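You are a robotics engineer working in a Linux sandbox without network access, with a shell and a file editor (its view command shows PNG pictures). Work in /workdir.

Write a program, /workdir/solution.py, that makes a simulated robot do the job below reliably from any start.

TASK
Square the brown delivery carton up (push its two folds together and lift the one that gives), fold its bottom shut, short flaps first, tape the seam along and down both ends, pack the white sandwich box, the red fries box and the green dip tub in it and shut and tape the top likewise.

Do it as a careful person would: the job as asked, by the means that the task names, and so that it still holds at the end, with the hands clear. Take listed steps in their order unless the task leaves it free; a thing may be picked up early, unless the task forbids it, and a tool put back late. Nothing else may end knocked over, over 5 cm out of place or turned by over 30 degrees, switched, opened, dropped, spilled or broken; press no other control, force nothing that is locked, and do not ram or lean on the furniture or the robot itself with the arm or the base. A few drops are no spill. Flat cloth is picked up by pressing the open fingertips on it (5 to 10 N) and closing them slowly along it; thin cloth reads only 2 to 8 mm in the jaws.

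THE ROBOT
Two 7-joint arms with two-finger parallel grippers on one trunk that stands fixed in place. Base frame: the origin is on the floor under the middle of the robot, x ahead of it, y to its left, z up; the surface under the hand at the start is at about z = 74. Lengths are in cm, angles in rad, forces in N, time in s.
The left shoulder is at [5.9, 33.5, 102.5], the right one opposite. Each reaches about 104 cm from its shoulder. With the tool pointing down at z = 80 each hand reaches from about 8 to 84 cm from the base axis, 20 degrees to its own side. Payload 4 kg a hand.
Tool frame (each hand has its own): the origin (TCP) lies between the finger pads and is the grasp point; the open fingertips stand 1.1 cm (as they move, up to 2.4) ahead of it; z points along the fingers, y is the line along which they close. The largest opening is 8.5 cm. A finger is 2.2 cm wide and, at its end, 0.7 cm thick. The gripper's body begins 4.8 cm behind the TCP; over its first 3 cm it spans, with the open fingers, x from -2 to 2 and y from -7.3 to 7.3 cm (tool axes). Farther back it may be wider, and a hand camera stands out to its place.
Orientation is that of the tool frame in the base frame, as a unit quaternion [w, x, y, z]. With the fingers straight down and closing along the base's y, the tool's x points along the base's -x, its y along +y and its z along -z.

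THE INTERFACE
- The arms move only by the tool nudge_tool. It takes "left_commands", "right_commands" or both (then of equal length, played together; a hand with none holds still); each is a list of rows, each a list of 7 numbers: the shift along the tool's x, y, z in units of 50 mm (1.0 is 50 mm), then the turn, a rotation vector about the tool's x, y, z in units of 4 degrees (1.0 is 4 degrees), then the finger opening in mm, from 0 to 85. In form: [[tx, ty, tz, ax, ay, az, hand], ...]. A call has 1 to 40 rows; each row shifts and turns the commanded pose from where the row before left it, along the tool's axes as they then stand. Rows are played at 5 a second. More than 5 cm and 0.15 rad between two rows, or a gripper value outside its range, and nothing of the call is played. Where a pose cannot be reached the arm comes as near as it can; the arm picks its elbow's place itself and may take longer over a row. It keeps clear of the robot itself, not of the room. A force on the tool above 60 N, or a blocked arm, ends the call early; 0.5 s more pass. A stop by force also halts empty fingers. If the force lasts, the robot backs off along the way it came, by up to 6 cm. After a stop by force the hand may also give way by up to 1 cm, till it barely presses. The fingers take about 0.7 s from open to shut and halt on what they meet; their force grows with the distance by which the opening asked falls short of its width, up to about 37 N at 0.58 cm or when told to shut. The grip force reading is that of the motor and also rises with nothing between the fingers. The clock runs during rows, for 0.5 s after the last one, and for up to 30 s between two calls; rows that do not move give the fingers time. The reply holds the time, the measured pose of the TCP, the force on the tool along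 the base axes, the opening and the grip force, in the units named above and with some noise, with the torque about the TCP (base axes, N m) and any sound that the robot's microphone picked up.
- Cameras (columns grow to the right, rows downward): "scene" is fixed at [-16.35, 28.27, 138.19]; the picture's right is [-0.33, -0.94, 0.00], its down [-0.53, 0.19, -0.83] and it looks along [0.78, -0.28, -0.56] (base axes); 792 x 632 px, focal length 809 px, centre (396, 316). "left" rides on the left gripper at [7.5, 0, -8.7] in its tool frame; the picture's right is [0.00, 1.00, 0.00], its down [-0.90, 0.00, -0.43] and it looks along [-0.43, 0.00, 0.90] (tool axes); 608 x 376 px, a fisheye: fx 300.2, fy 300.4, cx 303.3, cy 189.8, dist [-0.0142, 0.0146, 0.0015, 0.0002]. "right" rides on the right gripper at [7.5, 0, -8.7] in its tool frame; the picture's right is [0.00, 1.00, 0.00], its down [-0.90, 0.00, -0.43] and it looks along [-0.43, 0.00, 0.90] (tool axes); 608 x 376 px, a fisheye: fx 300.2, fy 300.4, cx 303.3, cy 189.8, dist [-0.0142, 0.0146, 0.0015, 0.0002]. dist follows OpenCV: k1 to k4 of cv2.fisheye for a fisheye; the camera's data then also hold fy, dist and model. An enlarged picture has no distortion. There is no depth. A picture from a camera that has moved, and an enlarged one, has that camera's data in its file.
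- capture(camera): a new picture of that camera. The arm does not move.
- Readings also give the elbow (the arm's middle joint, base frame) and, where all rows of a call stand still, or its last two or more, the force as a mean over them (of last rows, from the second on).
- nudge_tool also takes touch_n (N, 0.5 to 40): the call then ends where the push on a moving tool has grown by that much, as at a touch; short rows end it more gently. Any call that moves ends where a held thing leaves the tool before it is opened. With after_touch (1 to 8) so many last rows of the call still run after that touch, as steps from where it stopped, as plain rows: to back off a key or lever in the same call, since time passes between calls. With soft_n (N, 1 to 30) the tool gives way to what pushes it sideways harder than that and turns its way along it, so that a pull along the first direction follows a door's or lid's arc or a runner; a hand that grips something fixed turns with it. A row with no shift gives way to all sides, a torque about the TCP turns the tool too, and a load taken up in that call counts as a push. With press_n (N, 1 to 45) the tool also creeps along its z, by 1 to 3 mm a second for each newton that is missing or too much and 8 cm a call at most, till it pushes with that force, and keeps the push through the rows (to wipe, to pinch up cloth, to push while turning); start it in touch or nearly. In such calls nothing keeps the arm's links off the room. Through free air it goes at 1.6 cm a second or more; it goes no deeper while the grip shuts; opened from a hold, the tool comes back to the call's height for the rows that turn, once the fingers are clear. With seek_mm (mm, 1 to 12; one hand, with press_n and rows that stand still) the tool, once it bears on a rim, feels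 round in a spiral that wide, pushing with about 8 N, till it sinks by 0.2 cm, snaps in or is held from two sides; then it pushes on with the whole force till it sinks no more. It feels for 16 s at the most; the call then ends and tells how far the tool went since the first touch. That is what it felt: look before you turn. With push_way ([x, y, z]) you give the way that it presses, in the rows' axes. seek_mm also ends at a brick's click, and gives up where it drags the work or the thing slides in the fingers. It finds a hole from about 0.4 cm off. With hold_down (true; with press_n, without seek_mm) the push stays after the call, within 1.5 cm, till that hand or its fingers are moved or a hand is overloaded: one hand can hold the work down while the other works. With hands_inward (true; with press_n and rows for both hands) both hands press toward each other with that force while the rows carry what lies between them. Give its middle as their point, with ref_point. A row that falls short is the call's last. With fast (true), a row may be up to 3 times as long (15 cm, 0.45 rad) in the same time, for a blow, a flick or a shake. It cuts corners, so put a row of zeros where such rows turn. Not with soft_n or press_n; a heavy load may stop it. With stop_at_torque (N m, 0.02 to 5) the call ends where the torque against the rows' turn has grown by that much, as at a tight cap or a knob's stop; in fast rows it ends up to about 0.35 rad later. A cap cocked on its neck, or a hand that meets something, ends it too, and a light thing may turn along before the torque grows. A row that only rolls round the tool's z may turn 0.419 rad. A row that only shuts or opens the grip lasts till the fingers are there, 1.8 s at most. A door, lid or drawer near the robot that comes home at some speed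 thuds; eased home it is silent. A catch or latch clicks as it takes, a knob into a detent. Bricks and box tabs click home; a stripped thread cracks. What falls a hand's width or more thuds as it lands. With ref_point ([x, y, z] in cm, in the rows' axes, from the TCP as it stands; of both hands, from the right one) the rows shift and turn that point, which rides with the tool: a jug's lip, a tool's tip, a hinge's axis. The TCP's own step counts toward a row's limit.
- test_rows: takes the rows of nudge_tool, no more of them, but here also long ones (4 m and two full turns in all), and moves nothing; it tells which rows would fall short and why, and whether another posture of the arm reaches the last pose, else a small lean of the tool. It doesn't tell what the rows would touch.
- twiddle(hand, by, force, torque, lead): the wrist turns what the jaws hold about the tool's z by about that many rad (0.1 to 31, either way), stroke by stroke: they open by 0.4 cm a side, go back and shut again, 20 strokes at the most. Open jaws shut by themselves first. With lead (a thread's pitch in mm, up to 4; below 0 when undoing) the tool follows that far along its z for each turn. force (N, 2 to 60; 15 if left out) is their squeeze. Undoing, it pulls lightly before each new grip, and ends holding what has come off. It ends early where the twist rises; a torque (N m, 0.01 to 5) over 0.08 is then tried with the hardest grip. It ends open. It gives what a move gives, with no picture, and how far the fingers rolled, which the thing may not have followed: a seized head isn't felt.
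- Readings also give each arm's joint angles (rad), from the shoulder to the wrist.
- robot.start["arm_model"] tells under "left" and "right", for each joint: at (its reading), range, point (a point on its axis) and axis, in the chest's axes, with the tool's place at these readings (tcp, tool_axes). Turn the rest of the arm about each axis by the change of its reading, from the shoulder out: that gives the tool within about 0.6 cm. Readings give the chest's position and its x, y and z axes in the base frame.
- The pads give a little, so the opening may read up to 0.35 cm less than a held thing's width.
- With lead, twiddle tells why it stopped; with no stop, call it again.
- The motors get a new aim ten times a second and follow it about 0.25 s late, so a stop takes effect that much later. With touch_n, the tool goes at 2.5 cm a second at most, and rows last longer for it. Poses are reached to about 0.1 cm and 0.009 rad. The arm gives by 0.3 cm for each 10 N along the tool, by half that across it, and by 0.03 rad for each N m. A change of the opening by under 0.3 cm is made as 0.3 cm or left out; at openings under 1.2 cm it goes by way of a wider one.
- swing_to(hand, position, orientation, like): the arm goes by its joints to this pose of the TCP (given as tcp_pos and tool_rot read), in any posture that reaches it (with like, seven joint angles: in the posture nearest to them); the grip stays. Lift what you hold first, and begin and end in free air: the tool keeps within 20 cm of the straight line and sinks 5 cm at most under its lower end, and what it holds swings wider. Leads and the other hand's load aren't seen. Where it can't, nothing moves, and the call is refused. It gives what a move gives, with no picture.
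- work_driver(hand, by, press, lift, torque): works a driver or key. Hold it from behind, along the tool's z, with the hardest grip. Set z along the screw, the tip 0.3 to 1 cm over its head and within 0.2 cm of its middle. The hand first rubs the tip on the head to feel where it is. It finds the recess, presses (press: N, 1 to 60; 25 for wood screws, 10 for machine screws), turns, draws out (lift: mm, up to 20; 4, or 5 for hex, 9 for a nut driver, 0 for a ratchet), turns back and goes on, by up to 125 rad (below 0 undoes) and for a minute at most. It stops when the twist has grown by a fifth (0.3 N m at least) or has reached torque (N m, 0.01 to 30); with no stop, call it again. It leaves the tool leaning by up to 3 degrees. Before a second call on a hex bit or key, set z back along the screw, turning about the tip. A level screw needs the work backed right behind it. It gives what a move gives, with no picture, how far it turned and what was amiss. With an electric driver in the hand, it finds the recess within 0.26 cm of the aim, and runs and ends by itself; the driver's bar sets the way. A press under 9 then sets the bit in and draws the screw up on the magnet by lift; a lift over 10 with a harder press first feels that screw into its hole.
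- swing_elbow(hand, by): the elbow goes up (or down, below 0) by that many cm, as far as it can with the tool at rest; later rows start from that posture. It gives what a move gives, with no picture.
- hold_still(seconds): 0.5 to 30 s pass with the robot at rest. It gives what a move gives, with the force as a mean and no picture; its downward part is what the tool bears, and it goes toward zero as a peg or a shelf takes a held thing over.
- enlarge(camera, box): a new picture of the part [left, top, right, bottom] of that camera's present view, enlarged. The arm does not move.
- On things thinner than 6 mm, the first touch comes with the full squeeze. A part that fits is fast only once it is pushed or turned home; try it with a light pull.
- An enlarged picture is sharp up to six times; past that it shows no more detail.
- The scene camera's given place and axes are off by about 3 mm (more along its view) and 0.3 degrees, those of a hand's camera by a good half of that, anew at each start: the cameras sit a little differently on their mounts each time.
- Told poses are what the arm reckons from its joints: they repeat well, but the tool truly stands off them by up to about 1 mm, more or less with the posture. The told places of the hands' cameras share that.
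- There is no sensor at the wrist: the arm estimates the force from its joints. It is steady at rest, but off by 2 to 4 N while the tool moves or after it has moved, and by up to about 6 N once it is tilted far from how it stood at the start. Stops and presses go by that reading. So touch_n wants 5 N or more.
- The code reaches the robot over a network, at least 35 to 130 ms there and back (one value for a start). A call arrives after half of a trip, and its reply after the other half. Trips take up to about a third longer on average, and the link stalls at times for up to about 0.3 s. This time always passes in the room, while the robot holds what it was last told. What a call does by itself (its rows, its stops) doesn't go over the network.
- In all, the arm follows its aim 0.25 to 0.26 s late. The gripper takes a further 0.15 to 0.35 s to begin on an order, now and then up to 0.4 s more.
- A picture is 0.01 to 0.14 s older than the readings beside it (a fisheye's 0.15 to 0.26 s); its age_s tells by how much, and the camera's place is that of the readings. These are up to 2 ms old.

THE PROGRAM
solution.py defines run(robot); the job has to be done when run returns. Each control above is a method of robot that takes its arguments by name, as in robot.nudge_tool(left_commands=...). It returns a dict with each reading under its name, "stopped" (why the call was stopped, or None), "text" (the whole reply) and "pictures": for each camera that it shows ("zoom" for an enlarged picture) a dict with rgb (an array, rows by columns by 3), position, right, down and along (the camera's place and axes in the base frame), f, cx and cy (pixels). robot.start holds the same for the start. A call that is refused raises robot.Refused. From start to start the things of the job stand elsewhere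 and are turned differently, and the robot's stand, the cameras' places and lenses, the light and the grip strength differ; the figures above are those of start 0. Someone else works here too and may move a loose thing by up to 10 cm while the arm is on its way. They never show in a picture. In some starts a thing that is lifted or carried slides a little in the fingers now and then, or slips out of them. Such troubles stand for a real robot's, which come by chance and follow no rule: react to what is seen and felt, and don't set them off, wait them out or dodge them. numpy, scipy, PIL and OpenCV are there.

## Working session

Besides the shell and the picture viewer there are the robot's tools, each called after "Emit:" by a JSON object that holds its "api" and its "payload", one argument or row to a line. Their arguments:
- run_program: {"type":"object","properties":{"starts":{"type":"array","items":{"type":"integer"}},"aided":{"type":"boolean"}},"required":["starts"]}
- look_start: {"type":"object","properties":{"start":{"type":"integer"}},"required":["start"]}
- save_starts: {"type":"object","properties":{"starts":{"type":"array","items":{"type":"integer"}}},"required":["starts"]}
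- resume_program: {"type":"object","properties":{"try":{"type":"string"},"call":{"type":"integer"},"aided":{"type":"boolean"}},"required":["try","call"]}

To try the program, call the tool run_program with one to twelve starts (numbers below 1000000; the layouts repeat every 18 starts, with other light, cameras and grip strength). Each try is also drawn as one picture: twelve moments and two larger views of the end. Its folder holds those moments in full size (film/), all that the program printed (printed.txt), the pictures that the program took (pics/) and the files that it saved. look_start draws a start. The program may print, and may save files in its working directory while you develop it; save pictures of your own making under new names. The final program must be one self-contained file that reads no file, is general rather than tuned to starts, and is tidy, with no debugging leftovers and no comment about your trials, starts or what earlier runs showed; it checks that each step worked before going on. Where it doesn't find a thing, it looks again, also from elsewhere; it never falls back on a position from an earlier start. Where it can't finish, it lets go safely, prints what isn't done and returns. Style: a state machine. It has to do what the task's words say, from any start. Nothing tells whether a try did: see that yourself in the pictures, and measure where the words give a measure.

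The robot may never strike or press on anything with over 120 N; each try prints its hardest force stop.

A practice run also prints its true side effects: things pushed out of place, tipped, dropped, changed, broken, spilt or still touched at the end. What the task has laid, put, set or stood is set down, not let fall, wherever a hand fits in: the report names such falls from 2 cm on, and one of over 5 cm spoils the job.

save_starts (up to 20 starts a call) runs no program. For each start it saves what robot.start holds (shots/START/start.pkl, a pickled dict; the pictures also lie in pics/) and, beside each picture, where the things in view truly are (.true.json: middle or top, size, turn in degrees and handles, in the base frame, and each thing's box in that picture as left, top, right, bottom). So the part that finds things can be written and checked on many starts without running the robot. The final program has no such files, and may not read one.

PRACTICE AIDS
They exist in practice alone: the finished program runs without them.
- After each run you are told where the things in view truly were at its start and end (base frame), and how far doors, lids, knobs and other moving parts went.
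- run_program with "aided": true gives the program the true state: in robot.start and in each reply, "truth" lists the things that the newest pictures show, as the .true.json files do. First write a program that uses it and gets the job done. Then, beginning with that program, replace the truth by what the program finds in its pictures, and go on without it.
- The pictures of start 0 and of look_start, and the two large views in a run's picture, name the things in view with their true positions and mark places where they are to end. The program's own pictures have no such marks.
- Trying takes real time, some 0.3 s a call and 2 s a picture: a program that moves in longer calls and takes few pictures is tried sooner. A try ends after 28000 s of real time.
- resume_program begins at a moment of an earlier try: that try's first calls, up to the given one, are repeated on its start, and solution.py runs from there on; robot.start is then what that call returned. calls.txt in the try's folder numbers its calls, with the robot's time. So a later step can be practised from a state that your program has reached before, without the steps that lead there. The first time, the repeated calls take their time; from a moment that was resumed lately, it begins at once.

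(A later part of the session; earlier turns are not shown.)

```bash
cd /workdir && cat src/10_geometry.py src/20_arms.py
```

```text
"""Square a flat carton, tape its bottom, turn it over, pack it and tape its top.

Lengths are in cm, angles in degrees, finger openings in mm. The carton's own axes are x along its
length (to the robot's right), y away from the robot and z up from the table.
"""
import re
from collections import Counter, namedtuple
from itertools import product

import cv2
import numpy as np
from scipy.spatial.transform import Rotation

X, Y, Z = np.eye(3)
HANDS = ('left', 'right')
SIDE = {'left': -1, 'right': 1}
SHOULDER = {'left': np.array([5.9, 33.5, 102.5]), 'right': np.array([5.9, -33.5, 102.5])}
TABLE = 74.0
WRIST = 31.0                    # from the TCP back to the wrist's centre
FOLDED, REACH = 27.0, 70.0      # least and most from the shoulder to the wrist's centre

HALF_LENGTH, HALF_WIDTH = 12.4, 8.9     # the carton, outside
HALF_WALL, FLAP = 5.05, 8.5
MIDDLE = (8.9, 13.6, 8.9, 5.3)  # height of the walls' middle after 0 to 3 quarter turns
LYING, BOTTOM_UP, ON_ITS_SIDE, UPRIGHT = range(4)
FLOOR = 0.8                     # of the carton, inside
BOARD = 1.2                     # thickness of the board under the food
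FLAT = 2                        # angle between the walls of the flat carton

CARTON, GUN, SANDWICH, FRIES, TUB = 'carton', 'tape gun', 'sandwich box', 'fries box', 'dip tub'
SIZE = {SANDWICH: (13.5, 5.6, 4.3), FRIES: (10.5, 5.4, 4.0), TUB: (5.2, 5.2, 3.8)}
STOWAGE = {SANDWICH: (-4.0, -4.0), FRIES: (3.8, 2.0), TUB: (8.3, 8.3)}    # x when lowered and when let go

# The tape gun as it lies: origin at the roll's middle, x from the handle to the nose, z up.
GUN_HEIGHT, HANDLE = 3.0, 2.2
GUN_GRIP = np.array([-9.3, -2.8, 0.0])
ROLLER = np.array([10.5, -6.0, 0.0])
TAIL = 6.3                      # how far the roller goes down the carton's ends


# The carton's quarter turns, the angle between its walls, and how far its upper flaps are folded in.
Shape = namedtuple('Shape', 'turns shear short near far', defaults=[90, 0, 0, 0])


class Trouble(Exception):
    """A step did not work."""


class OutOfReach(Trouble):
    """An arm fell short of its way."""


# ---------------------------------------------------------------------------------------- geometry

def vec(x, y, z):
    return np.array([x, y, z], float)


def unit(v):
    return v / np.linalg.norm(v)


def cos_sin(angle):
    return np.cos(np.radians(angle)), np.sin(np.radians(angle))


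def heading(v):
    return np.degrees(np.arctan2(v[1], v[0]))


def wrap(angle, period=360):
    return (angle + period / 2) % period - period / 2


def rot(axis, angle):
    return Rotation.from_rotvec(unit(axis) * np.radians(angle)).as_matrix()


def turn_between(first, second):
    """Rotation vector (rad), in the axes of the first orientation, that leads to the second."""
    return Rotation.from_matrix(first.T @ second).as_rotvec()


def aimed(along, camera):
    """Tool axes with the fingers along one direction and the camera toward another."""
    z = unit(along)
    x = unit(camera - (camera @ z) * z)
    return np.column_stack([x, np.cross(z, x), z])


def excess(value):
    return np.maximum(value, 0)


def outside(points, half_x, half_y):
    """Distance of points, given in a rectangle's axes, from its outline; below 0 inside."""
    dx, dy = np.abs(points[..., 0]) - half_x, np.abs(points[..., 1]) - half_y
    return np.hypot(excess(dx), excess(dy)) + np.minimum(np.maximum(dx, dy), 0)


class Pose(namedtuple('Pose', 'p R grip', defaults=[None])):
    """A place and axes, with the finger opening if they are a tool's."""

    @staticmethod
    def on_table(x, y, yaw, height=0.0):
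        return Pose(vec(x, y, TABLE + height), rot(Z, yaw))

    @property
    def yaw(self):
        return heading(self.R[:, 0])

    @property
    def wrist(self):
        return self.p - WRIST * self.R[:, 2]

    def __matmul__(self, other):
        return Pose(self.point(other.p), self.R @ other.R, other.grip)

    def inverse(self):
        return Pose(-self.R.T @ self.p, self.R.T)

    def point(self, local):
        return self.p + np.asarray(local) @ self.R.T

    def local(self, point):
        return (point - self.p) @ self.R

    def moved(self, shift):
        return self._replace(p=self.p + shift)

    def opened(self, grip):
        return self._replace(grip=grip)

    def toward(self, other, share):
        turn = Rotation.from_rotvec(share * turn_between(self.R, other.R)).as_matrix()
        return Pose(self.p + share * (other.p - self.p), self.R @ turn, other.grip)

    def gap(self, other):
        """Distance and angle to another pose."""
        return np.linalg.norm(other.p - self.p), np.degrees(np.linalg.norm(turn_between(self.R, other.R)))


def stretch(hand, pose):
    return np.linalg.norm(pose.wrist - SHOULDER[hand])


def within_reach(hand, pose, reach=REACH - 3):
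    """The pose, drawn level toward the shoulder or away from it as far as the arm needs."""
    arm = pose.wrist - SHOULDER[hand]
    level = np.hypot(arm[0], arm[1])
    least, most = np.sqrt(np.maximum(np.array([FOLDED, reach]) ** 2 - arm[2] ** 2, [100, 900]))
    return pose.moved((np.clip(level, least, most) / level - 1) * vec(arm[0], arm[1], 0))
# -------------------------------------------------------------------------------------------- arms

def chain(*links):
    """Rows of centre and radius of the balls that cover rods, each given by its ends and its radius."""
    return np.array([[*centre, radius] for a, b, radius in links
                     for centre in np.linspace(a, b, 2 + int(1.3 * np.linalg.norm(b - a) / radius))])


def placed(balls, pose):
    return np.column_stack([pose.point(balls[:, :3]), balls[:, 3]])


def hand_balls(width):
    """The hand up to the wrist, in the tool's axes."""
    links = [(-WRIST * Z, -12 * Z, 5.0), (vec(-3, 0, -10), vec(8, 0, -10), 3.0), (vec(5.5, -3, -16), vec(5.5, 3, -16), 3.2)]
    for side in (-1, 1):
        pad, knuckle = vec(0, side * (width / 2 + 0.6), -2), vec(0, side * (4.2 + 0.175 * width), -6)
        links += [(pad + 3.4 * Z, pad, 1.5), (pad - Z, knuckle, 2.2), (knuckle, -9 * Z, 2.6), (pad - Z, -8 * Z, 2.0)]
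    return chain(*links)


def thing_balls(name):
    """A thing that is carried, in its own axes."""
    if name == GUN:
        return chain((vec(-18, -2.8, 0), vec(-6, -2.8, 0), 2.5), (0 * X, 0.1 * X, 7.0), (vec(6, -3, 0), ROLLER, 4.0))
    length, width, height = SIZE[name]
    end = vec(max(length / 2 - 2, 0.1), 0, 0)
    return chain((height / 2 * Z - end, height / 2 * Z + end, 4.0))


class Linkage:
    """The joints of one arm, after the model that the robot gives. It takes many postures at once."""

    def __init__(self, start, hand):
        model = {key: np.array(value, float) for key, value in start['arm_model'][hand].items()}
        chest = Pose(np.array(start['chest position'], float), np.array(start['chest axes'], float).T)
        self.hand, self.rest, self.ends = hand, model['at'], model['range'][:, 1] - 0.02
        self.points, self.axes = chest.point(model['point']), model['axis'] @ chest.R.T
        self.tool = chest @ Pose(model['tcp'], Rotation.from_matrix(model['tool_axes'].T).as_matrix())

    def forward(self, joints):
        """The tool's places and axes, and a point on and the way of each joint's axis."""
        place, frame, points, axes = np.zeros((len(joints), 3)), np.tile(np.eye(3), (len(joints), 1, 1)), [], []
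        for point, axis, angles in zip(self.points, self.axes, (joints - self.rest).T):
            points.append(place + frame @ point)
            axes.append(frame @ axis)
            frame = frame @ Rotation.from_rotvec(np.outer(angles, axis)).as_matrix()
            place = points[-1] - frame @ point
        return place + frame @ self.tool.p, frame @ self.tool.R, np.stack(points, 1), np.stack(axes, 1)

    def poses(self, joints):
        return [Pose(*pair) for pair in zip(*self.forward(joints)[:2])]

    def approach(self, joints, goal, rounds):
        """The nearest postures that reach the goal, and by how much they miss it."""
        for _ in range(rounds):
            place, frame, points, axes = self.forward(joints)
            miss = np.hstack([(goal.p - place) / 30, Rotation.from_matrix(goal.R @ frame.swapaxes(1, 2)).as_rotvec()])
            rates = np.dstack([np.cross(axes, place[:, None] - points) / 30, axes])
            step = (rates @ np.linalg.solve(rates.swapaxes(1, 2) @ rates + 0.002 * np.eye(6), miss[..., None]))[..., 0]
            joints = np.clip(joints + step / np.maximum(2.5 * np.abs(step).max(1, keepdims=True), 1), -self.ends, self.ends)
        return joints, np.linalg.norm(miss, axis=1)

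    def strain(self, joints, way):
        """How badly the postures suit a way: joints near their ends, a straight wrist, an elbow turned in."""
        worst = np.zeros(len(joints))
        for goal in way:
            joints, miss = self.approach(joints, goal, 3)
            tight = excess(np.array([0.6, 0.3, 0.6, 0.1, 0.7, 0.3, 0.6]) - self.ends + np.abs(joints)).sum(1)
            elbow = excess(joints[:, 2] - 0.2) + excess(-1.3 - joints[:, 2]) + 2 * excess(joints[:, 1] - 1.3)
            straight = excess(0.35 - np.abs(joints[:, 5]))
            worst = np.maximum(worst, 60 * excess(miss - 0.005) + 4 * tight + 0.8 * elbow + 5 * straight)
        return worst

    def best_posture(self, now, way):
        """The posture at the start of a way that suits it best, and its strain."""
        bearing = SIDE[self.hand] * np.radians(heading(way[0].wrist - SHOULDER[self.hand]))
        seeds = [[bearing + 0.6 * elbow, 0.7, elbow, 1.6, roll, bend, spin] for elbow, roll, bend, spin in
                 product((-1.2, -0.6, 0, 0.6, 1.2), (-1, 1), (-0.9, 0.9), (-2, 0, 2))]
        joints, miss = self.approach(np.array([now, *seeds]), way[0], 25)
        joints = joints[(miss < miss.min() + 0.004)]
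        strain = self.strain(joints, way) + 10 * excess(-joints[:, 3])
        best = np.argmin(strain + 0.06 * np.abs(joints - now).max(1))
        return joints[best], strain[best]

    def legs(self, start, end):
        """Postures that cut a swing into pieces in which the tool goes fairly straight."""
        places = self.forward(np.linspace(start, end, 9))[0]
        bow = np.linalg.norm(places - np.linspace(places[0], places[-1], 9), axis=1).max()
        if bow < 14 and places[:, 2].min() > places[[0, -1], 2].min() - 3:
            return [end]
        return self.legs(start, (start + end) / 2) + self.legs((start + end) / 2, end)


def in_steps(starts, ways, step, turn):
    """The hands' ways as rows of poses, the same number for each hand."""
    rows, last = [], starts
    for index in range(max(map(len, ways.values()))):
        goals = {hand: way[min(index, len(way) - 1)] for hand, way in ways.items()}
        goals = {hand: goal.opened(last[hand].grip) if goal.grip is None else goal for hand, goal in goals.items()}
        need = max(max(np.array(last[hand].gap(goal)) / (step, turn)) for hand, goal in goals.items())
        count = max(1, int(np.ceil(need - 1e-6)))
        rows += [{hand: last[hand].toward(goal, k / count) for hand, goal in goals.items()} for k in range(1, count + 1)]
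        last = goals
    return rows


def listed(way):
    return [way] if isinstance(way, Pose) else list(way)


class Arms:
    """Moves the hands through absolute poses and keeps the newest readings."""

    def __init__(self, robot, clearance):
        self.robot, self.clearance = robot, clearance
        self.reading = robot.start
        self.linkage = {hand: Linkage(robot.start, hand) for hand in HANDS}
        self.aim = {hand: self.pose(hand).opened(min(85.0, 10 * self.width(hand))) for hand in HANDS}
        self.carrying = dict.fromkeys(HANDS)
        self.held = dict.fromkeys(HANDS)    # the tool, in the axes of the thing that it carries
        self.heard = ''

    def pose(self, hand):
        w, x, y, z = self.reading[hand + '_tool_rot']
        return Pose(np.array(self.reading[hand + '_tcp_pos'], float), Rotation.from_quat([x, y, z, w]).as_matrix())

    def joints(self, hand):
        return np.array(self.reading[hand + '_joint angles'], float)

    def force(self, hand):
        return np.array(self.reading[hand + '_ft_force'], float)

    def width(self, hand):
        return self.reading[hand + '_width']

    def lag(self, hand):
        """How far a load keeps the tool from its aim."""
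        return self.pose(hand).p - self.aim[hand].p

    def spread(self, box):
        """How far the carton keeps the hands apart."""
        return (self.lag('right') - self.lag('left')) @ box.R[:, 0]

    def squeeze(self, box):
        """The mean force with which the hands push the carton's ends together."""
        return (self.force('right') - self.force('left')) @ box.R[:, 0] / 2

    def balls(self, hand):
        """Rows of centre and radius of balls that cover an arm."""
        tool, elbow = self.pose(hand), np.array(self.reading[hand + '_elbow'])
        return np.vstack([chain((SHOULDER[hand], elbow, 6.5), (elbow, tool.wrist, 6.0)), placed(hand_balls(self.width(hand)), tool)])

    def load(self, hand):
        """The same for what a hand carries, in the tool's axes."""
        return placed(thing_balls(self.carrying[hand]), self.held[hand].inverse()) if self.carrying[hand] else np.zeros((0, 4))

    def settle(self, *hands):
        """Take the measured poses for the aims."""
        for hand in hands:
            self.aim[hand] = self.pose(hand).opened(self.aim[hand].grip)

    def wait(self, seconds):
        self.reading = self.robot.hold_still(seconds=seconds)

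    def move(self, step=3.0, turn=8.0, hold=0, touch=None, **ways):
        """Lead hands through a pose or a list of poses each. Tells whether a touch ended the move."""
        rows = in_steps(self.aim, {hand: listed(way) for hand, way in ways.items()}, step, turn)
        rows += rows[-1:] * hold
        self.heard = ''
        while rows:
            if any(self.aim[hand].gap(goal)[0] > 4.9 or self.aim[hand].gap(goal)[1] > 8.5 for hand, goal in rows[0].items()):
                rows[:1] = in_steps(self.aim, {hand: [goal] for hand, goal in rows[0].items()}, step, turn)
            played, stop = self._play(rows[:40], touch)
            if stop and 'left the tool' not in stop:
                if touch and 'as was asked' in stop:
                    return True
                raise Trouble(f'an arm was stopped: {stop}')
            for hand, thing in self.carrying.items():
                if thing and (self.width(hand) < 1.0 or stop and hand in stop):
                    self.carrying[hand] = None
                    raise Trouble(f'the {thing} slipped out of the fingers')
            for hand, goal in rows[played - 1].items():
                distance, angle = self.aim[hand].gap(goal)
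                if not stop and (distance > 1.5 or angle > 6):
                    raise OutOfReach(f'the {hand} arm does not get there')
            rows = rows[played:]
        return False

    def shift(self, step=3.0, **shifts):
        self.move(step=step, **{hand: self.aim[hand].moved(shift) for hand, shift in shifts.items()})

    def set_fingers(self, hand, opening):
        self.move(hold=3, **{hand: self.aim[hand].opened(opening)})

    def travel(self, **ways):
        """Go through free air to the first pose of each way, into a posture that suits the rest of it."""
        arcs, swings = {}, {}
        for hand, way in ways.items():
            way, linkage, now = listed(way), self.linkage[hand], self.joints(hand)
            arc = self._arc(hand, way[0])
            strain = linkage.strain(now[None], self._dense(hand, self.aim[hand], arc + way[1:]))[0]
            posture, least = linkage.best_posture(now, self._dense(hand, way[0], way)) if strain > 0.5 else (None, 0)
            if strain < least + 0.7:
                arcs[hand] = arc
            else:
                swings[hand] = posture
        try:
            if arcs:
                self.move(step=4.0, hold=2, **arcs)
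        except OutOfReach:
            for hand in arcs:
                way = listed(ways[hand])
                swings[hand] = self.linkage[hand].best_posture(self.joints(hand), self._dense(hand, way[0], way))[0]
        for hand, posture in swings.items():
            self._swing(hand, posture, listed(ways[hand])[0])
        self.settle(*ways)

    @staticmethod
    def _dense(hand, start, way):
        return [row[hand] for row in in_steps({hand: start}, {hand: way}, 5.0, 12.0)]

    def _risk(self, hand, poses):
        """How near a hand and its load come to the things and to the other arm at these poses."""
        own, other = np.vstack([hand_balls(self.width(hand)), self.load(hand)]), HANDS[hand == 'left']
        balls = np.vstack([placed(own, pose) for pose in poses])
        others = np.vstack([self.balls(other), placed(self.load(other), self.pose(other))])
        apart = (np.linalg.norm(balls[:, None, :3] - others[:, :3], axis=2) - others[:, 3]).min(1)
        room = np.minimum(self.clearance(balls[:, :3]), apart) - balls[:, 3]
        return np.mean(excess(2.5 - room.reshape(len(poses), -1).min(1)) ** 2)

    def _arc(self, hand, goal):
        """The way to the goal, bowed up or toward the shoulder as far as the things in between need."""
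        start, shares = self.aim[hand], np.linspace(0, 1, 13)[1:]
        inward = unit((SHOULDER[hand] - (start.p + goal.p) / 2) * vec(1, 1, 0))
        bows = [(up, back) for up, back in product((0, 4, 9, 16), (0, 6, 14)) if up + back < 2 * max(start.gap(goal))] or [(0, 0)]

        def arc(up, back):
            way = [start.toward(goal, share).moved(min(1, 4 * share, 4 - 4 * share) * (up * Z + back * inward)) for share in shares]
            return [within_reach(hand, pose, REACH - 1) for pose in way[:-1]] + [goal]

        return arc(*min(bows, key=lambda bow: self._risk(hand, arc(*bow)) + 0.01 * sum(bow)))

    def _swing(self, hand, posture, goal):
        """Go by the joints, with the arm raised or turned aside as far as the things in between need."""
        linkage, now = self.linkage[hand], self.joints(hand)

        def corners(aside, up):
            detour = np.array([aside, -up, 0, 0, 0, 0, 0])
            return [now, now + detour + 0.1 * (posture - now), posture + detour - 0.1 * (posture - now), posture]

        def risk(detour):
            path = np.vstack([np.linspace(a, b, 12) for a, b in zip(corners(*detour), corners(*detour)[1:])])
            return self._risk(hand, linkage.poses(path)) + 0.3 * np.abs(detour).sum() + 9 * excess(np.abs(path) - linkage.ends - 0.02).max()

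        detour = min(product((0, -0.25, 0.25, -0.5), (0, 0.15, 0.3, 0.5)), key=risk)
        stations = corners(*detour) if any(detour) else [now, posture]
        legs = [leg for a, b in zip(stations, stations[1:]) for leg in linkage.legs(a, b)]
        for joints, tool in zip(legs, linkage.poses(np.array(legs))[:-1] + [goal]):
            x, y, z, w = Rotation.from_matrix(tool.R).as_quat()
            self.reading = self.robot.swing_to(hand=hand, position=tool.p.tolist(), orientation=[w, x, y, z], like=joints.tolist())
            self.settle(hand)
            if self.pose(hand).gap(tool)[0] > 1.5:
                raise OutOfReach(f'the {hand} arm does not get there')
        self.move(hold=2, **{hand: self.aim[hand].opened(goal.grip)})

    def _play(self, rows, touch):
        """One call. Tells how many rows were played, and why it was stopped."""
        order = {'touch_n': touch} if touch else {}
        for hand in rows[0]:
            commands = order[hand + '_commands'] = []
            for last, pose in zip([self.aim[hand]] + [row[hand] for row in rows], (row[hand] for row in rows)):
                turn = turn_between(last.R, pose.R) / np.radians(4)
                commands.append([*map(float, (*last.local(pose.p) / 5, *turn, pose.grip))])
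        self.reading = self.robot.nudge_tool(**order)
        text, stop = self.reading['text'], self.reading['stopped']
        self.heard += ' '.join(line for line in text.splitlines() if line.startswith('heard'))
        short = dict(re.findall(r'(left|right) hand out of reach.*?row (\d+)', text))
        played = min(map(int, [*short.values(), *re.findall(r'row (\d+)', stop or '')[:1], len(rows)]))
        self.aim.update(rows[played - 1])
        self.settle(*short)
        if stop:
            self.settle(*(HANDS if 'measured one' in stop else rows[0]))
        return played, stop
```

```bash
cd /workdir && cat src/30_eyes.py
```

```text
# ------------------------------------------------------------------------------ models of the things
# A model maps a colour to the convex solids that show it; a solid is an array of points on its edges.

def prism(outline, depth, cuts=3):
    """The solid that a polygon sweeps along a vector."""
    ring = np.concatenate([np.linspace(a, b, cuts, endpoint=False) for a, b in zip(outline, np.roll(outline, -1, 0))])
    return np.concatenate([ring, ring + depth])


def block(length, width, low, high, middle=(0, 0)):
    corners = [vec(middle[0] + i * length / 2, middle[1] + j * width / 2, low) for i, j in ((1, 1), (-1, 1), (-1, -1), (1, -1))]
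    return prism(np.array(corners), (high - low) * Z)


def drum(*rims):
    """A round solid from pairs of radius and height."""
    return np.array([vec(r * c, r * s, z) for r, z in rims for c, s in map(cos_sin, range(0, 360, 15))])


def carton_model(shape):
    c, s = cos_sin(shape.shear)
    top = vec(17 * c, 0, 0.4 + 17 * s)
    folds = [vec(-12.2, 0, -8.7), vec(12.2, 0, -8.7), vec(12.2, 0, -8.7) + top, vec(-12.2, 0, -8.7) + top]
    near, far = (shape.near, shape.far) if shape.turns == BOTTOM_UP else (shape.far, shape.near)
    upper = (near, shape.short, far, shape.short)
    ends = {-1: upper if shape.turns <= BOTTOM_UP else (90,) * 4, 1: upper if shape.turns == UPRIGHT else (0,) * 4}
    panels = []
    for index, (a, b) in enumerate(zip(folds, folds[1:] + folds[:1])):
        along = unit(b - a)
        inward = np.cross(along, Y)
        rim = HALF_WALL * Y
        panels.append(prism(np.array([a - rim, b - rim, b + rim, a + rim]) - 0.2 * inward, 0.4 * inward, 6))
        for end, angles in ends.items():
            c, s = cos_sin(angles[index])
            reach, normal = FLAP * (c * end * Y + s * inward), c * inward - s * end * Y
            p, q = a + end * rim + 0.5 * along, b + end * rim - 0.5 * along
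            panels.append(prism(np.array([p, q, q + reach, p + reach]) - 0.2 * normal, 0.4 * normal, 6))
    stance = Pose(MIDDLE[shape.turns] * Z, rot(X, -90 * shape.turns))
    return {'brown': [stance.point(panel) for panel in panels]}


MODELS = {GUN: {'red': [block(13, 2.2, -1.4, 1.4, (-12.5, -2.8)), drum((3.6, 2.5))], 'warm': [drum((5.4, -2.4), (5.4, 2.4))]},
          SANDWICH: {'print': [block(10.6, 3.4, 4.3, 4.3)], 'pale': [block(13, 5.2, 4.3, 4.3)]},
          FRIES: {'red': [block(10.5, 5.4, 0, 4.0)]},
          TUB: {'green': [drum((2.1, 0), (2.6, 3.4), (2.6, 3.8))]}}


# ------------------------------------------------------------------------------------------ seeing

def filled(mask):
    """The convex hulls of a mask's patches."""
    mask = cv2.morphologyEx(mask.astype(np.uint8), cv2.MORPH_CLOSE, np.ones((3, 3), np.uint8))
    for outline in cv2.findContours(mask, cv2.RETR_EXTERNAL, cv2.CHAIN_APPROX_SIMPLE)[0]:
        cv2.fillConvexPoly(mask, cv2.convexHull(outline), 1)
    return mask > 0


def colour_maps(rgb, scale):
    """For each of the things' colours a map, 1 where it shows and -1 where not; scale is in pixels a cm."""
    image = cv2.GaussianBlur(rgb.astype(np.float32), (0, 0), 0.8)
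    high, low = image.max(2), image.min(2)
    grey = (high - low < 0.24 * high) & (high > 70) & (high < 245)
    cast = np.median(image[grey] / image[grey].mean(1, keepdims=True), 0) if grey.sum() > 2000 else np.ones(3)
    burnt = np.clip((image - 240) / 12, 0, 1).max(2, keepdims=True)
    r, g, b = np.moveaxis(np.log((image + 6) / (cast + burnt * (1 - cast))), 2, 0)
    redness, yellowness = r - g, g - b
    brown = (yellowness > np.where(g > np.log(252), 0.07, 0.17)) & (redness > -0.04) & (redness < 1.1 * yellowness + 0.05)
    red = (redness > 0.3) & (redness > 2 * yellowness)
    green = (redness < -0.15) & (yellowness > 0.12)
    square = np.ones((9, 9), np.uint8)
    paper = cv2.morphologyEx(np.dstack([r, g, b]), cv2.MORPH_CLOSE, square)
    pale = (np.ptp(paper, axis=2) < 0.3) & (paper.min(2) > np.log(0.5 * np.percentile(low, 90) + 6))
    stain = (paper[..., 1] - g + paper[..., 2] - b) / 2 - 1.2 * (paper[..., 0] - r)
    coloured = cv2.morphologyEx((red | brown).astype(np.uint8), cv2.MORPH_OPEN, square[:6, :6])
    pale &= cv2.dilate(coloured, square[:5, :5]) == 0
    density = cv2.GaussianBlur(np.clip(stain - 0.008, 0, 0.08) * pale, (0, 0), 1.3 * scale)
    peak = cv2.dilate(density, np.ones((int(5 * scale) | 1,) * 2, np.uint8))
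    masks = {'brown': brown, 'warm': brown | red, 'red': filled(red), 'green': filled(green), 'pale': pale}
    maps = {colour: mask.astype(np.float32) * 2 - 1 for colour, mask in masks.items()}
    return {**maps, 'print': np.clip(4 * density / np.maximum(peak, 0.007) - 1.7, -1, 1).astype(np.float32)}


class View:
    """A picture without lens distortion, and for each colour a map: 1 seen, -1 not there, 0 hidden."""

    def __init__(self, picture, arms):
        axes = np.column_stack([picture['right'], picture['down'], picture['along']])
        self.camera = Pose(np.array(picture['position'], float), axes)
        self.rgb, self.f = np.ascontiguousarray(picture['rgb']), picture['f']
        self.centre, self.weight = np.array([picture['cx'], picture['cy']]) - 0.5, 0.4
        lid = self.camera.p[2] - TABLE - 5
        masks = colour_maps(self.rgb, np.clip(self.f * max(-axes[2, 2], 0.6) / max(lid, 1), 4, 20) * 0.8)
        if picture.get('model') == 'fisheye':
            lens = np.array([[self.f, 0, self.centre[0]], [0, picture['fy'], self.centre[1]], [0, 0, 1]])
            self.f, self.centre, self.weight = 260, np.array([400.0, 240.0]), 1.0
            plain = np.array([[260, 0, 400], [0, 260, 240], [0, 0, 1.0]])
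            maps = cv2.fisheye.initUndistortRectifyMap(lens, np.array(picture['dist'], float), np.eye(3), plain, (800, 480), cv2.CV_32FC1)
            self.rgb = cv2.remap(self.rgb, *maps, cv2.INTER_LINEAR)
            masks = {colour: cv2.remap(mask, *maps, cv2.INTER_LINEAR) for colour, mask in masks.items()}
        self.size = self.rgb.shape[:2]
        self.robot = self._balls(np.vstack([arms.balls(hand) for hand in HANDS]))
        held = self._balls(np.vstack([placed(arms.load(hand), arms.pose(hand)) for hand in HANDS]))
        self.maps = {colour: np.where(held | self.robot & (mask < 0), 0, mask) for colour, mask in masks.items()}

    def project(self, points):
        """Pixels and depths."""
        local = self.camera.local(points)
        return self.centre + self.f * local[..., :2] / np.maximum(local[..., 2:], 0.1), local[..., 2]

    def sample(self, image, points):
        pixels = self.project(points)[0].astype(np.float32)
        return cv2.remap(image, pixels.reshape(-1, *pixels.shape[-2:]), None, cv2.INTER_LINEAR).reshape(pixels.shape[:-1])

    def outline(self, solids, pose):
        mask = np.zeros(self.size, np.uint8)
        for solid in solids:
            pixels, depth = self.project(pose.point(solid))
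            if np.count_nonzero(depth > 1.5) > 2:
                cv2.fillConvexPoly(mask, cv2.convexHull((16 * pixels[depth > 1.5]).astype(np.int32)), 1, shift=4)
        return mask

    def score(self, model, pose):
        return self.weight * sum(cv2.sumElems(cv2.copyTo(self.maps[colour], self.outline(solids, pose)))[0]
                                 for colour, solids in model.items())

    def _balls(self, balls):
        mask = np.zeros(self.size, np.uint8)
        shell = np.array([unit(vec(*p)) for p in product((-1, 0, 1), repeat=3) if any(p)])
        for centre, radius in zip(balls[:, :3], balls[:, 3]):
            if self.camera.local(centre)[2] > 2 * radius or np.linalg.norm(centre - self.camera.p) > 16:
                mask |= self.outline([1.08 * radius * shell], Pose(centre, np.eye(3)))
        return mask > 0


def refine(views, model, pose, step=2.0, finest=0.06):
    """Slide and turn a model on the table till it covers the most of its colours."""
    def score(trial):
        return sum(view.score(model, trial) for view in views)

    radius = max(np.hypot(solid[:, 0], solid[:, 1]).max() for solids in model.values() for solid in solids)
    moves = sorted((m for m in product((-1, 0, 1), repeat=3) if 0 < np.abs(m).sum() < 3), key=lambda m: np.abs(m).sum())
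    best = score(pose)
    for _ in range(200):
        for x, y, turn in moves:
            trial = pose @ Pose(vec(x, y, 0) * step, rot(Z, 80 * turn * step / radius))
            value = score(trial)
            if value > best:
                best, pose = value, trial
                break
        else:
            step /= 2
            if step < finest:
                break
    return pose, best


def agreement(views, model, pose):
    """Share of the model's outline that has its colours, share of the rim round it that has not, pixels seen."""
    totals = np.zeros((len(model), 4))
    for view, (index, (colour, solids)) in product(views, enumerate(model.items())):
        inner, evidence = view.outline(solids, pose), view.maps[colour]
        rim = cv2.dilate(inner, np.ones((15, 15), np.uint8)) > cv2.dilate(inner, np.ones((7, 7), np.uint8))
        totals[index] += [view.weight * np.count_nonzero(sign * evidence[part] > 0.1) for part in (inner > 0, rim) for sign in (1, -1)]
    hits, misses, spilt, clear = totals.T
    return (hits / (hits + misses + 1)).min(), clear[0] / (spilt[0] + clear[0] + 1), hits[0]


def search(views, model, middle, radius, yaws, spacing, keep=6):
    """The best few places on a grid round the middle, judged by points inside the model."""
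    span = np.arange(-radius, radius + 0.01, spacing)
    grid = middle + np.stack(np.meshgrid(span, span, [0.0]), -1)[:, :, 0]
    rng = np.random.default_rng(0)
    points = {colour: np.concatenate([rng.dirichlet(np.full(len(solid), 2 / len(solid)), 36 // len(solids) + 1) @ solid for solid in solids])
              for colour, solids in model.items()}
    colour, inner = next(iter(points.items()))
    near = np.max([view.sample(view.maps[colour], grid + inner[:, 2].mean() * Z) for view in views], 0)
    places = grid[cv2.dilate(near, np.ones((5, 5), np.uint8)) > 0][:30000]
    if not len(places):
        return []
    scores = np.array([sum(view.sample(view.maps[colour], places[:, None] + inner @ rot(Z, yaw).T).sum(1)
                           for view in views for colour, inner in points.items()) for yaw in yaws])
    found = []
    while len(found) < keep and np.isfinite(scores.max()):
        turn, index = np.unravel_index(scores.argmax(), scores.shape)
        found.append(Pose(places[index], rot(Z, yaws[turn])))
        scores[:, np.linalg.norm(places - places[index], axis=1) < 5] = -np.inf
    return found


def best_fit(views, model, starts):
    """The fit from any of the starting places that the pictures bear out best, and its agreement."""
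    def merit(pose):
        inner, rim, pixels = agreement(views, model, pose)
        return (inner + rim) * min(1, pixels / 150) + 0.03 * np.log(pixels + 1)

    pose = max((refine(views, model, start, 1.0, 0.3)[0] for start in starts), key=merit)
    pose = refine(views, model, pose, 0.4)[0]
    return pose, agreement(views, model, pose)


class Eyes:
    """Finds the things in the three cameras' pictures."""

    def __init__(self, robot, arms):
        self.robot, self.arms = robot, arms
        self.views, self.taken = {}, None

    def look(self):
        """The views of the moment. A camera behind the tape gun shows nothing else."""
        if self.taken is not self.arms.reading:
            self.views, self.taken = {}, self.arms.reading
        cameras = [name for name in ('scene', *HANDS) if self.arms.carrying.get(name) != GUN]
        for name in cameras:
            if name not in self.views:
                self.views[name] = View(self.robot.capture(camera=name)['pictures'][name], self.arms)
        return [self.views[name] for name in cameras]

    def find(self, model, middle, radius, yaws, spacing, guess=None):
        """Where a model fits, or None; a guess that fits well saves the search."""
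        views = self.look()
        if guess:
            pose, (inner, rim, pixels) = best_fit(views, model, [guess])
            if inner > 0.85 and rim > 0.8 and pixels > 1000:
                return pose
        starts = search(views, model, middle, radius, yaws, spacing) + [guess] * bool(guess)
        if starts:
            pose, (inner, rim, pixels) = best_fit(views, model, starts)
            if inner > 0.68 and rim > 0.65 and pixels > 150:
                return pose
        return None

    def survey(self):
        """All the things that are in view."""
        middle, found = vec(65, -10, TABLE), {}
        found[CARTON] = self.find(carton_model(Shape(LYING, FLAT)), middle, 45, np.arange(-150, 10, 10), 2.5)
        found[GUN] = self.find(MODELS[GUN], middle + GUN_HEIGHT * Z, 70, np.arange(-80, 120, 10), 1.2)
        for name in (FRIES, TUB, SANDWICH):
            near = found.get(FRIES)
            found[name] = self.find(MODELS[name], near.p if near else middle + BOARD * Z, 22 if near else 70,
                                    [0] if name == TUB else np.arange(0, 180, 20), 1.2)
        return {name: pose for name, pose in found.items() if pose}

    def table_edge(self, flat):
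        """The table's near edge, as a pose whose y leads onto the table."""
        views = self.look()
        brightness = [np.log(cv2.GaussianBlur(view.rgb.max(2).astype(np.float32), (0, 0), 1) + 8) for view in views]
        depths = np.arange(-32, -9, 0.25)
        strip = np.stack(np.meshgrid(np.arange(-40.0, 40), depths, [0.0]), -1)[:, :, 0]
        options = []
        for turn in range(-24, 25):
            frame, steps = flat @ Pose(0 * X, rot(Z, turn)), 0
            for view, image in zip(views, brightness):
                seen = np.abs(view.sample(view.maps['brown'], frame.point(strip))) > 0.99
                values = view.sample(image, frame.point(strip))
                steps = steps + (np.clip(values[6:] - values[:-6], -0.4, 0.6) * seen[6:] * seen[:-6]).sum(1)
            steps = np.convolve(steps, np.ones(5), 'same')
            options.append((steps.max(), frame @ Pose(depths[steps.argmax() + 3] * Y, np.eye(3))))
        return max(options, key=lambda option: option[0])[1]

    def carton(self, guess, shape):
        return self.find(carton_model(shape), guess.p, 14, guess.yaw + np.arange(-30, 31, 10), 2.0, guess)

    def likeliest(self, box, shapes):
        views = self.look()
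        fits = {shape: refine(views, carton_model(shape), box, 2.0, 0.1) for shape in shapes}
        shape = max(shapes, key=lambda shape: fits[shape][1])
        return shape, fits[shape][0]

    def taped(self, box, deck):
        return True

    def gun(self, guess):
        return self.find(MODELS[GUN], guess.p, 15, guess.yaw + np.arange(-60, 61, 10), 1.0, guess)

    def food(self, name, guess):
        yaws = guess.yaw + np.arange(-90, 90, 15) if name != TUB else [guess.yaw]
        return self.find(MODELS[name], guess.p, 15, yaws, 1.0, guess)

    def inside(self, name, box):
        return True
```

```bash
cd /workdir && cat src/40_poses.py
```

```text
# ---------------------------------------------------------------- tool poses, in the carton's axes

def fingertips(axes, point, corner):
    """Shut fingers with one corner or edge of their end at the point."""
    return Pose(point - axes @ vec(1.1 * corner[0], 0.7 * corner[1], 2.3), axes, 0)


def pushing(axes, point, push):
    """Shut fingers with the part of their end that leads a push at the point."""
    return fingertips(axes, point, np.clip(8 * push @ axes, -1, 1))


def at_fold(side, x, z, lean, tilt=25):
    """A fingertip's corner against the left (-1) or right (1) end of the carton as it is squared."""
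    return fingertips(rot(X, tilt) @ rot(Y, side * lean) @ aimed(-Z, Y), vec(x, 0, z), (-1, -side))


def fold_posture(flat):
    """Lean and tilt with which the right hand reaches the flat's right fold."""
    postures = [(10, 25), (10, 35), (10, 45), (6, 45), (2, 45), (-3, 45), (-3, 52)]
    return next((p for p in postures if stretch('right', flat @ at_fold(1, 31, 4, *p)) < REACH - 1), postures[-1])


def at_left_wall(angle):
    """A fingertip low on the left wall of the lying carton, whose walls stand at the angle."""
    c, s = cos_sin(angle)
    return at_fold(-1, -12 + 4 * c - 0.4 * s, 0.4 + 4 * s + 0.4 * c, np.interp(angle, [90, 135], [45, 70]))


def at_right_wall(angle, tilt):
    c, s = cos_sin(angle)
    return at_fold(1, 12 + 15.2 * c + 0.4 * s, 0.4 + 15.2 * s - 0.4 * c, 16, tilt)


def least_tilt(box, pose, reach=REACH - 3):
    """The least tilt toward the robot with which the right arm reaches a pose."""
    return next((tilt for tilt in range(25, 60, 5) if stretch('right', box @ pose(tilt)) < reach), 60)


def turner(middle, roll, gap):
    """Both left fingertips on the left wall, the hand rolled toward the robot about the carton's length."""
    c, s = cos_sin(55)
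    inward = rot(X, roll) @ -Z
    axes = aimed(c * X + s * inward, -X)
    return Pose(middle - (HALF_LENGTH + gap) * X - axes @ vec(-1.1, 0, 1.87), axes, 60)


def pivot(middle, tilt, gap):
    """One right fingertip's corner on the right wall, for the carton to turn about."""
    axes = rot(X, tilt) @ rot(Y, 28) @ aimed(-Z, X) @ rot(Z, 12)
    return pushing(axes, middle + (HALF_LENGTH + gap) * X, -X)


def at_short_flap(side, deck, angle):
    """Shut fingers behind a short flap that is folded in by the angle."""
    c, s = cos_sin(angle)
    along, push = vec(-side * s, 0, c), vec(-side * c, 0, -s)
    lean, tilt = np.interp(angle, [0, 60, 130], [12, 18, 12]), np.interp(angle, [0, 90], [28, 17])
    axes = rot(X, tilt) @ rot(Y, side * lean) @ aimed(-Z, X)
    return pushing(axes, vec(side * 12.15, 1.2, deck - 0.6) + 6.3 * along - 0.2 * push, push)


def on_short_flaps(deck, height):
    """Open fingers with a tip over each short flap, beside the far wall."""
    axes = rot(X, 12) @ aimed(-Z, Y)
    return Pose(vec(0, 5.7, deck + height) - 1.1 * axes[:, 2], axes, 85)


def at_long_flap(side, deck, angle, grip, back=0.0):
    """Fingers astride the left end of the near (-1) or far (1) long flap, folded in by the angle."""
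    c, s = cos_sin(angle)
    along = vec(0, -side * s, c)
    place = vec(-11.8 - back, side * 8.7, deck - 0.2) + 6.6 * along
    return Pose(place, aimed(X - 0.27 * along, along), grip)


def on_long_flaps(deck, height, grip=80):
    """Open fingers with a tip over each long flap."""
    axes = rot(Y, -40) @ aimed(-Z, X)
    return Pose(vec(-5.5, 0, deck + height) - axes @ vec(-1.1, 0, 1.3), axes, grip)


def beside_seam(deck, height):
    """Shut fingers on the far flap, out of the tape gun's way."""
    axes = rot(Z, -32) @ rot(Y, -47) @ aimed(-Z, X)
    return pushing(axes, vec(-6.5, 6.2, deck + height), -Z)


def watching(hand, deck):
    """A camera on the carton from beyond the hand's end of it."""
    if hand == 'left':
        return Pose(vec(-23, -2, deck + 7), aimed(vec(1, 0.1, -0.4), Z), 85)
    return Pose(vec(18, -5, deck + 12), rot(X, 25) @ rot(Y, 20) @ aimed(-Z, X), 85)


def overlooking(hand, point, hands):
    """In the base's axes: a camera high over the point; two hands keep apart."""
    axes = rot(Y, -30) @ aimed(-Z, X)
    return within_reach(hand, Pose(vec(point[0] - 6, point[1] - 14 * SIDE[hand] * (hands - 1), TABLE + 36), axes, 85))


def parked(hand):
    """In the base's axes: a hand out of the other's way."""
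    return Pose(vec(42, -48 * SIDE[hand], TABLE + 36), rot(Y, -15) @ aimed(-Z, X))


def taping(x, z, lean):
    """The gun over the seam with its roller at the place, the handle leaning leftward by the angle."""
    axes = rot(Y, -lean) @ np.column_stack([-Z, X, -Y])
    return Pose(vec(x, 0, z) - axes @ ROLLER, axes)


def gun_grip(skew=0.0):
    """The tool on the handle, in the gun's axes."""
    return Pose(GUN_GRIP, rot(Z, skew) @ aimed(X - Z, -X))


def gun_skew(gun):
    """The least skew of the fingers on the handle with which the right arm reaches it."""
    return min(range(-39, 40, 3), key=lambda skew: abs(skew) + 20 * excess(stretch('right', gun @ gun_grip(skew)) - REACH - 1))


def gun_rest(home):
    """The place nearest to the gun's own at which the right arm can lay it down."""
    def cost(place):
        distance, angle = place.gap(home)
        return distance ** 2 + (angle / 6) ** 2 + 30 * excess(stretch('right', place @ gun_grip()) - REACH - 0.5)

    middle = vec(-3.65, -0.9, 0)
    return min((home @ Pose(middle + vec(x, y, 0) - rot(Z, turn) @ middle, rot(Z, turn))
                for x, y, turn in product(range(-4, 5), range(-4, 5), range(-24, 25, 3)) if x * x + y * y <= 16), key=cost)


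def food_grip(name, pitch, roll=0.0, skew=0.0):
    """The tool on a piece of food, in its axes: origin under its middle, x along its length."""
    along = 0.0 if name == TUB else min(0.18 * pitch - 2.2, 0.0)
    axes = rot(Z, skew) @ rot(X, roll) @ rot(Y, -pitch) @ aimed(-Z, X)
    return Pose(vec(along, 0, SIZE[name][2] - 0.8), axes)


def key_poses(turns):
    """The poses that stretch the arms most while the carton stands with one of its ends up."""
    deck, middle = MIDDLE[turns] + 5.3, vec(0, 0, MIDDLE[turns])
    poses = [('left', turner(middle, -30, 3)), ('left', at_short_flap(-1, deck, 130)),
             ('left', at_long_flap(1, deck, 0, 0)), ('left', at_long_flap(-1, deck, 0, 0, 7)),
             ('left', on_long_flaps(deck, 8)), ('left', beside_seam(deck, 3)),
             ('right', pivot(middle, 35, 3)), ('right', at_short_flap(1, deck, -20)),
             ('right', on_short_flaps(deck, 8))]
    poses += [('right', taping(x, deck + z, lean) @ gun_grip()) for x, z, lean in ((16, -2, -32), (-14, -6, 58))]
    if turns == UPRIGHT:
        poses.append(('right', Pose(vec(4, -1, deck + 10), rot(X, 8) @ aimed(-Z, Y))))
    return poses


class Bench:
    """The free part of the table, and the choice of places on it."""

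    SPOTS = [vec(-23.5, y, 0) for y in (-3, 1, 5, 9)]   # beside the carton, for handing food on

    def __init__(self, flat, edge, food):
        self.flat, self.edge = flat, edge
        points = np.array([place.p for place in food.values()])
        row = np.linalg.svd(points[:, :2] - points[:, :2].mean(0))[2][0]
        self.board = Pose.on_table(*points[:, :2].mean(0), heading(row))

    def room(self, points):
        """Clearance from the table's edge, from the board and from what stands behind and right of the flat."""
        flat = self.flat.local(points)
        return np.minimum.reduce([self.edge.local(points)[..., 1], outside(self.board.local(points), 14.3, 9.3),
                                  18.5 - flat[..., 1], 31 - flat[..., 0]])

    def leaflet(self, points):
        """Distance of points from the space behind the flat, where the leaflet leans."""
        x, y, z = self.flat.local(points).T
        return np.maximum.reduce([0.55 * z - 0.83 * (y - 18.5), z - 27, np.abs(x - 9) - 24])

    def squaring_shift(self, flat):
        """How far the flat has to go to the right for the left hand to keep off the board."""
        hand = np.array([vec(x, y, 0) for x in range(-26, -11, 2) for y in (-9, -4, 2)])
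        for shift in range(0, 10):
            if outside(self.board.local(flat.point(hand + shift * X)), 14.3, 9.3).min() > 0:
                return shift
        return 10

    def work_place(self, turns, food, with_spot=False):
        """Where the carton stands best for both arms."""
        x, y, yaw = (a.ravel() for a in np.meshgrid(np.arange(40., 80), np.arange(-40., 15), np.arange(-110., -20, 3)))
        c, s = cos_sin(yaw)

        def at(p):
            return np.stack([x + c * p[0] - s * p[1], y + s * p[0] + c * p[1], np.full_like(x, TABLE + p[2])], -1)

        def tightest(middle, half_x, half_y):
            ring = [middle + vec(i * half_x, j * half_y, 0) for i, j in product((-1, 0, 1), repeat=2) if i or j]
            return np.min([self.room(at(point)) for point in ring], 0)

        cost = 0.002 * (yaw + 65) ** 2 + 3 * excess(3.5 - tightest(0 * X, HALF_LENGTH, HALF_WIDTH)) ** 2
        for hand, pose in key_poses(turns):
            own, other = (np.linalg.norm(at(pose.wrist) - SHOULDER[h], axis=1)
                          for h in (HANDS if hand == 'left' else HANDS[::-1]))
            cost += 0.1 * excess(own - 62) ** 2 + 2 * excess(own - 68) ** 2
            cost += 0.3 * excess(34 - own) ** 2 + 0.3 * excess(28 - other) ** 2
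        for place in food.values():
            dx, dy = place.p[0] - x, place.p[1] - y
            distance = outside(np.stack([c * dx + s * dy, c * dy - s * dx], -1), HALF_LENGTH, HALF_WIDTH)
            cost += excess(14 - distance) ** 2
        if with_spot:
            cost += 2 * excess(2.5 - np.max([tightest(spot, 2.8, 6.8) for spot in self.SPOTS], 0)) ** 2
        best = cost.argmin()
        return Pose.on_table(x[best], y[best], yaw[best])

    def spot(self, box):
        """The freest place beside the carton for a piece of food, its length across the carton."""
        ring = np.array([vec(2.8 * i, 6.8 * j, 0) for i, j in product((-1, 0, 1), repeat=2)])
        best = max(self.SPOTS, key=lambda spot: min(self.room(box.point(spot + ring)).min(), 4) - 0.02 * abs(spot[1]))
        return box @ Pose(best, rot(Z, 90))


def awkwardness(hand, tool, box):
    """What a tool pose costs in reach, in roll of the wrist and in nearness to the carton."""
    body = np.array([vec(9.8, 0, -8.4), vec(-5.4, 0, -10), vec(0, 7.4, -5), vec(0, -7.4, -5), vec(-4.5, 0, -18)])
    reach = stretch(hand, tool.moved(2 * Z))
    spin = abs(wrap(tool.yaw - heading(tool.wrist - SHOULDER[hand])))
    crowding = excess(2.5 - outside(box.local(tool.point(body)), HALF_LENGTH, HALF_WIDTH).min())
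    beyond = excess(reach - REACH) + excess(FOLDED - reach) + excess(spin - 145)
    return 0.03 * spin + 8 * crowding + excess(reach - 66) ** 2 / 2 + excess(36 - reach) + (1000 + beyond) * (beyond > 0)


def choose_grip(hand, name, place, box, for_packing):
    """The most upright grip within reach, as the food's place (turned to suit) and the tool on it; or None."""
    if name == TUB:
        turns, pitches, rolls, skews = range(0, 360, 15), [36] if for_packing else [15, 25, 36, 45], [0], [0]
    elif for_packing:
        turns, pitches, rolls, skews = (0, 180), (5, 0, 10, 15), (0, -4, 4, -8, 8), [0]
    else:
        turns, pitches, rolls, skews = (0, 180), range(0, 41, 5), range(-28, 29, 4), (0, -12, 12)
    options = []
    for turn, pitch, roll, skew in product(turns, pitches, rolls, skews):
        turned, grip = place @ Pose(0 * X, rot(Z, turn)), food_grip(name, pitch, roll, skew)
        cost = 0.3 * abs(pitch - 5) + abs(roll) + 0.6 * abs(skew) + awkwardness(hand, turned @ grip, box)
        options.append((cost, turned, grip))
    cost, *choice = min(options, key=lambda option: option[0])
    return choice if cost < 1000 else None
```

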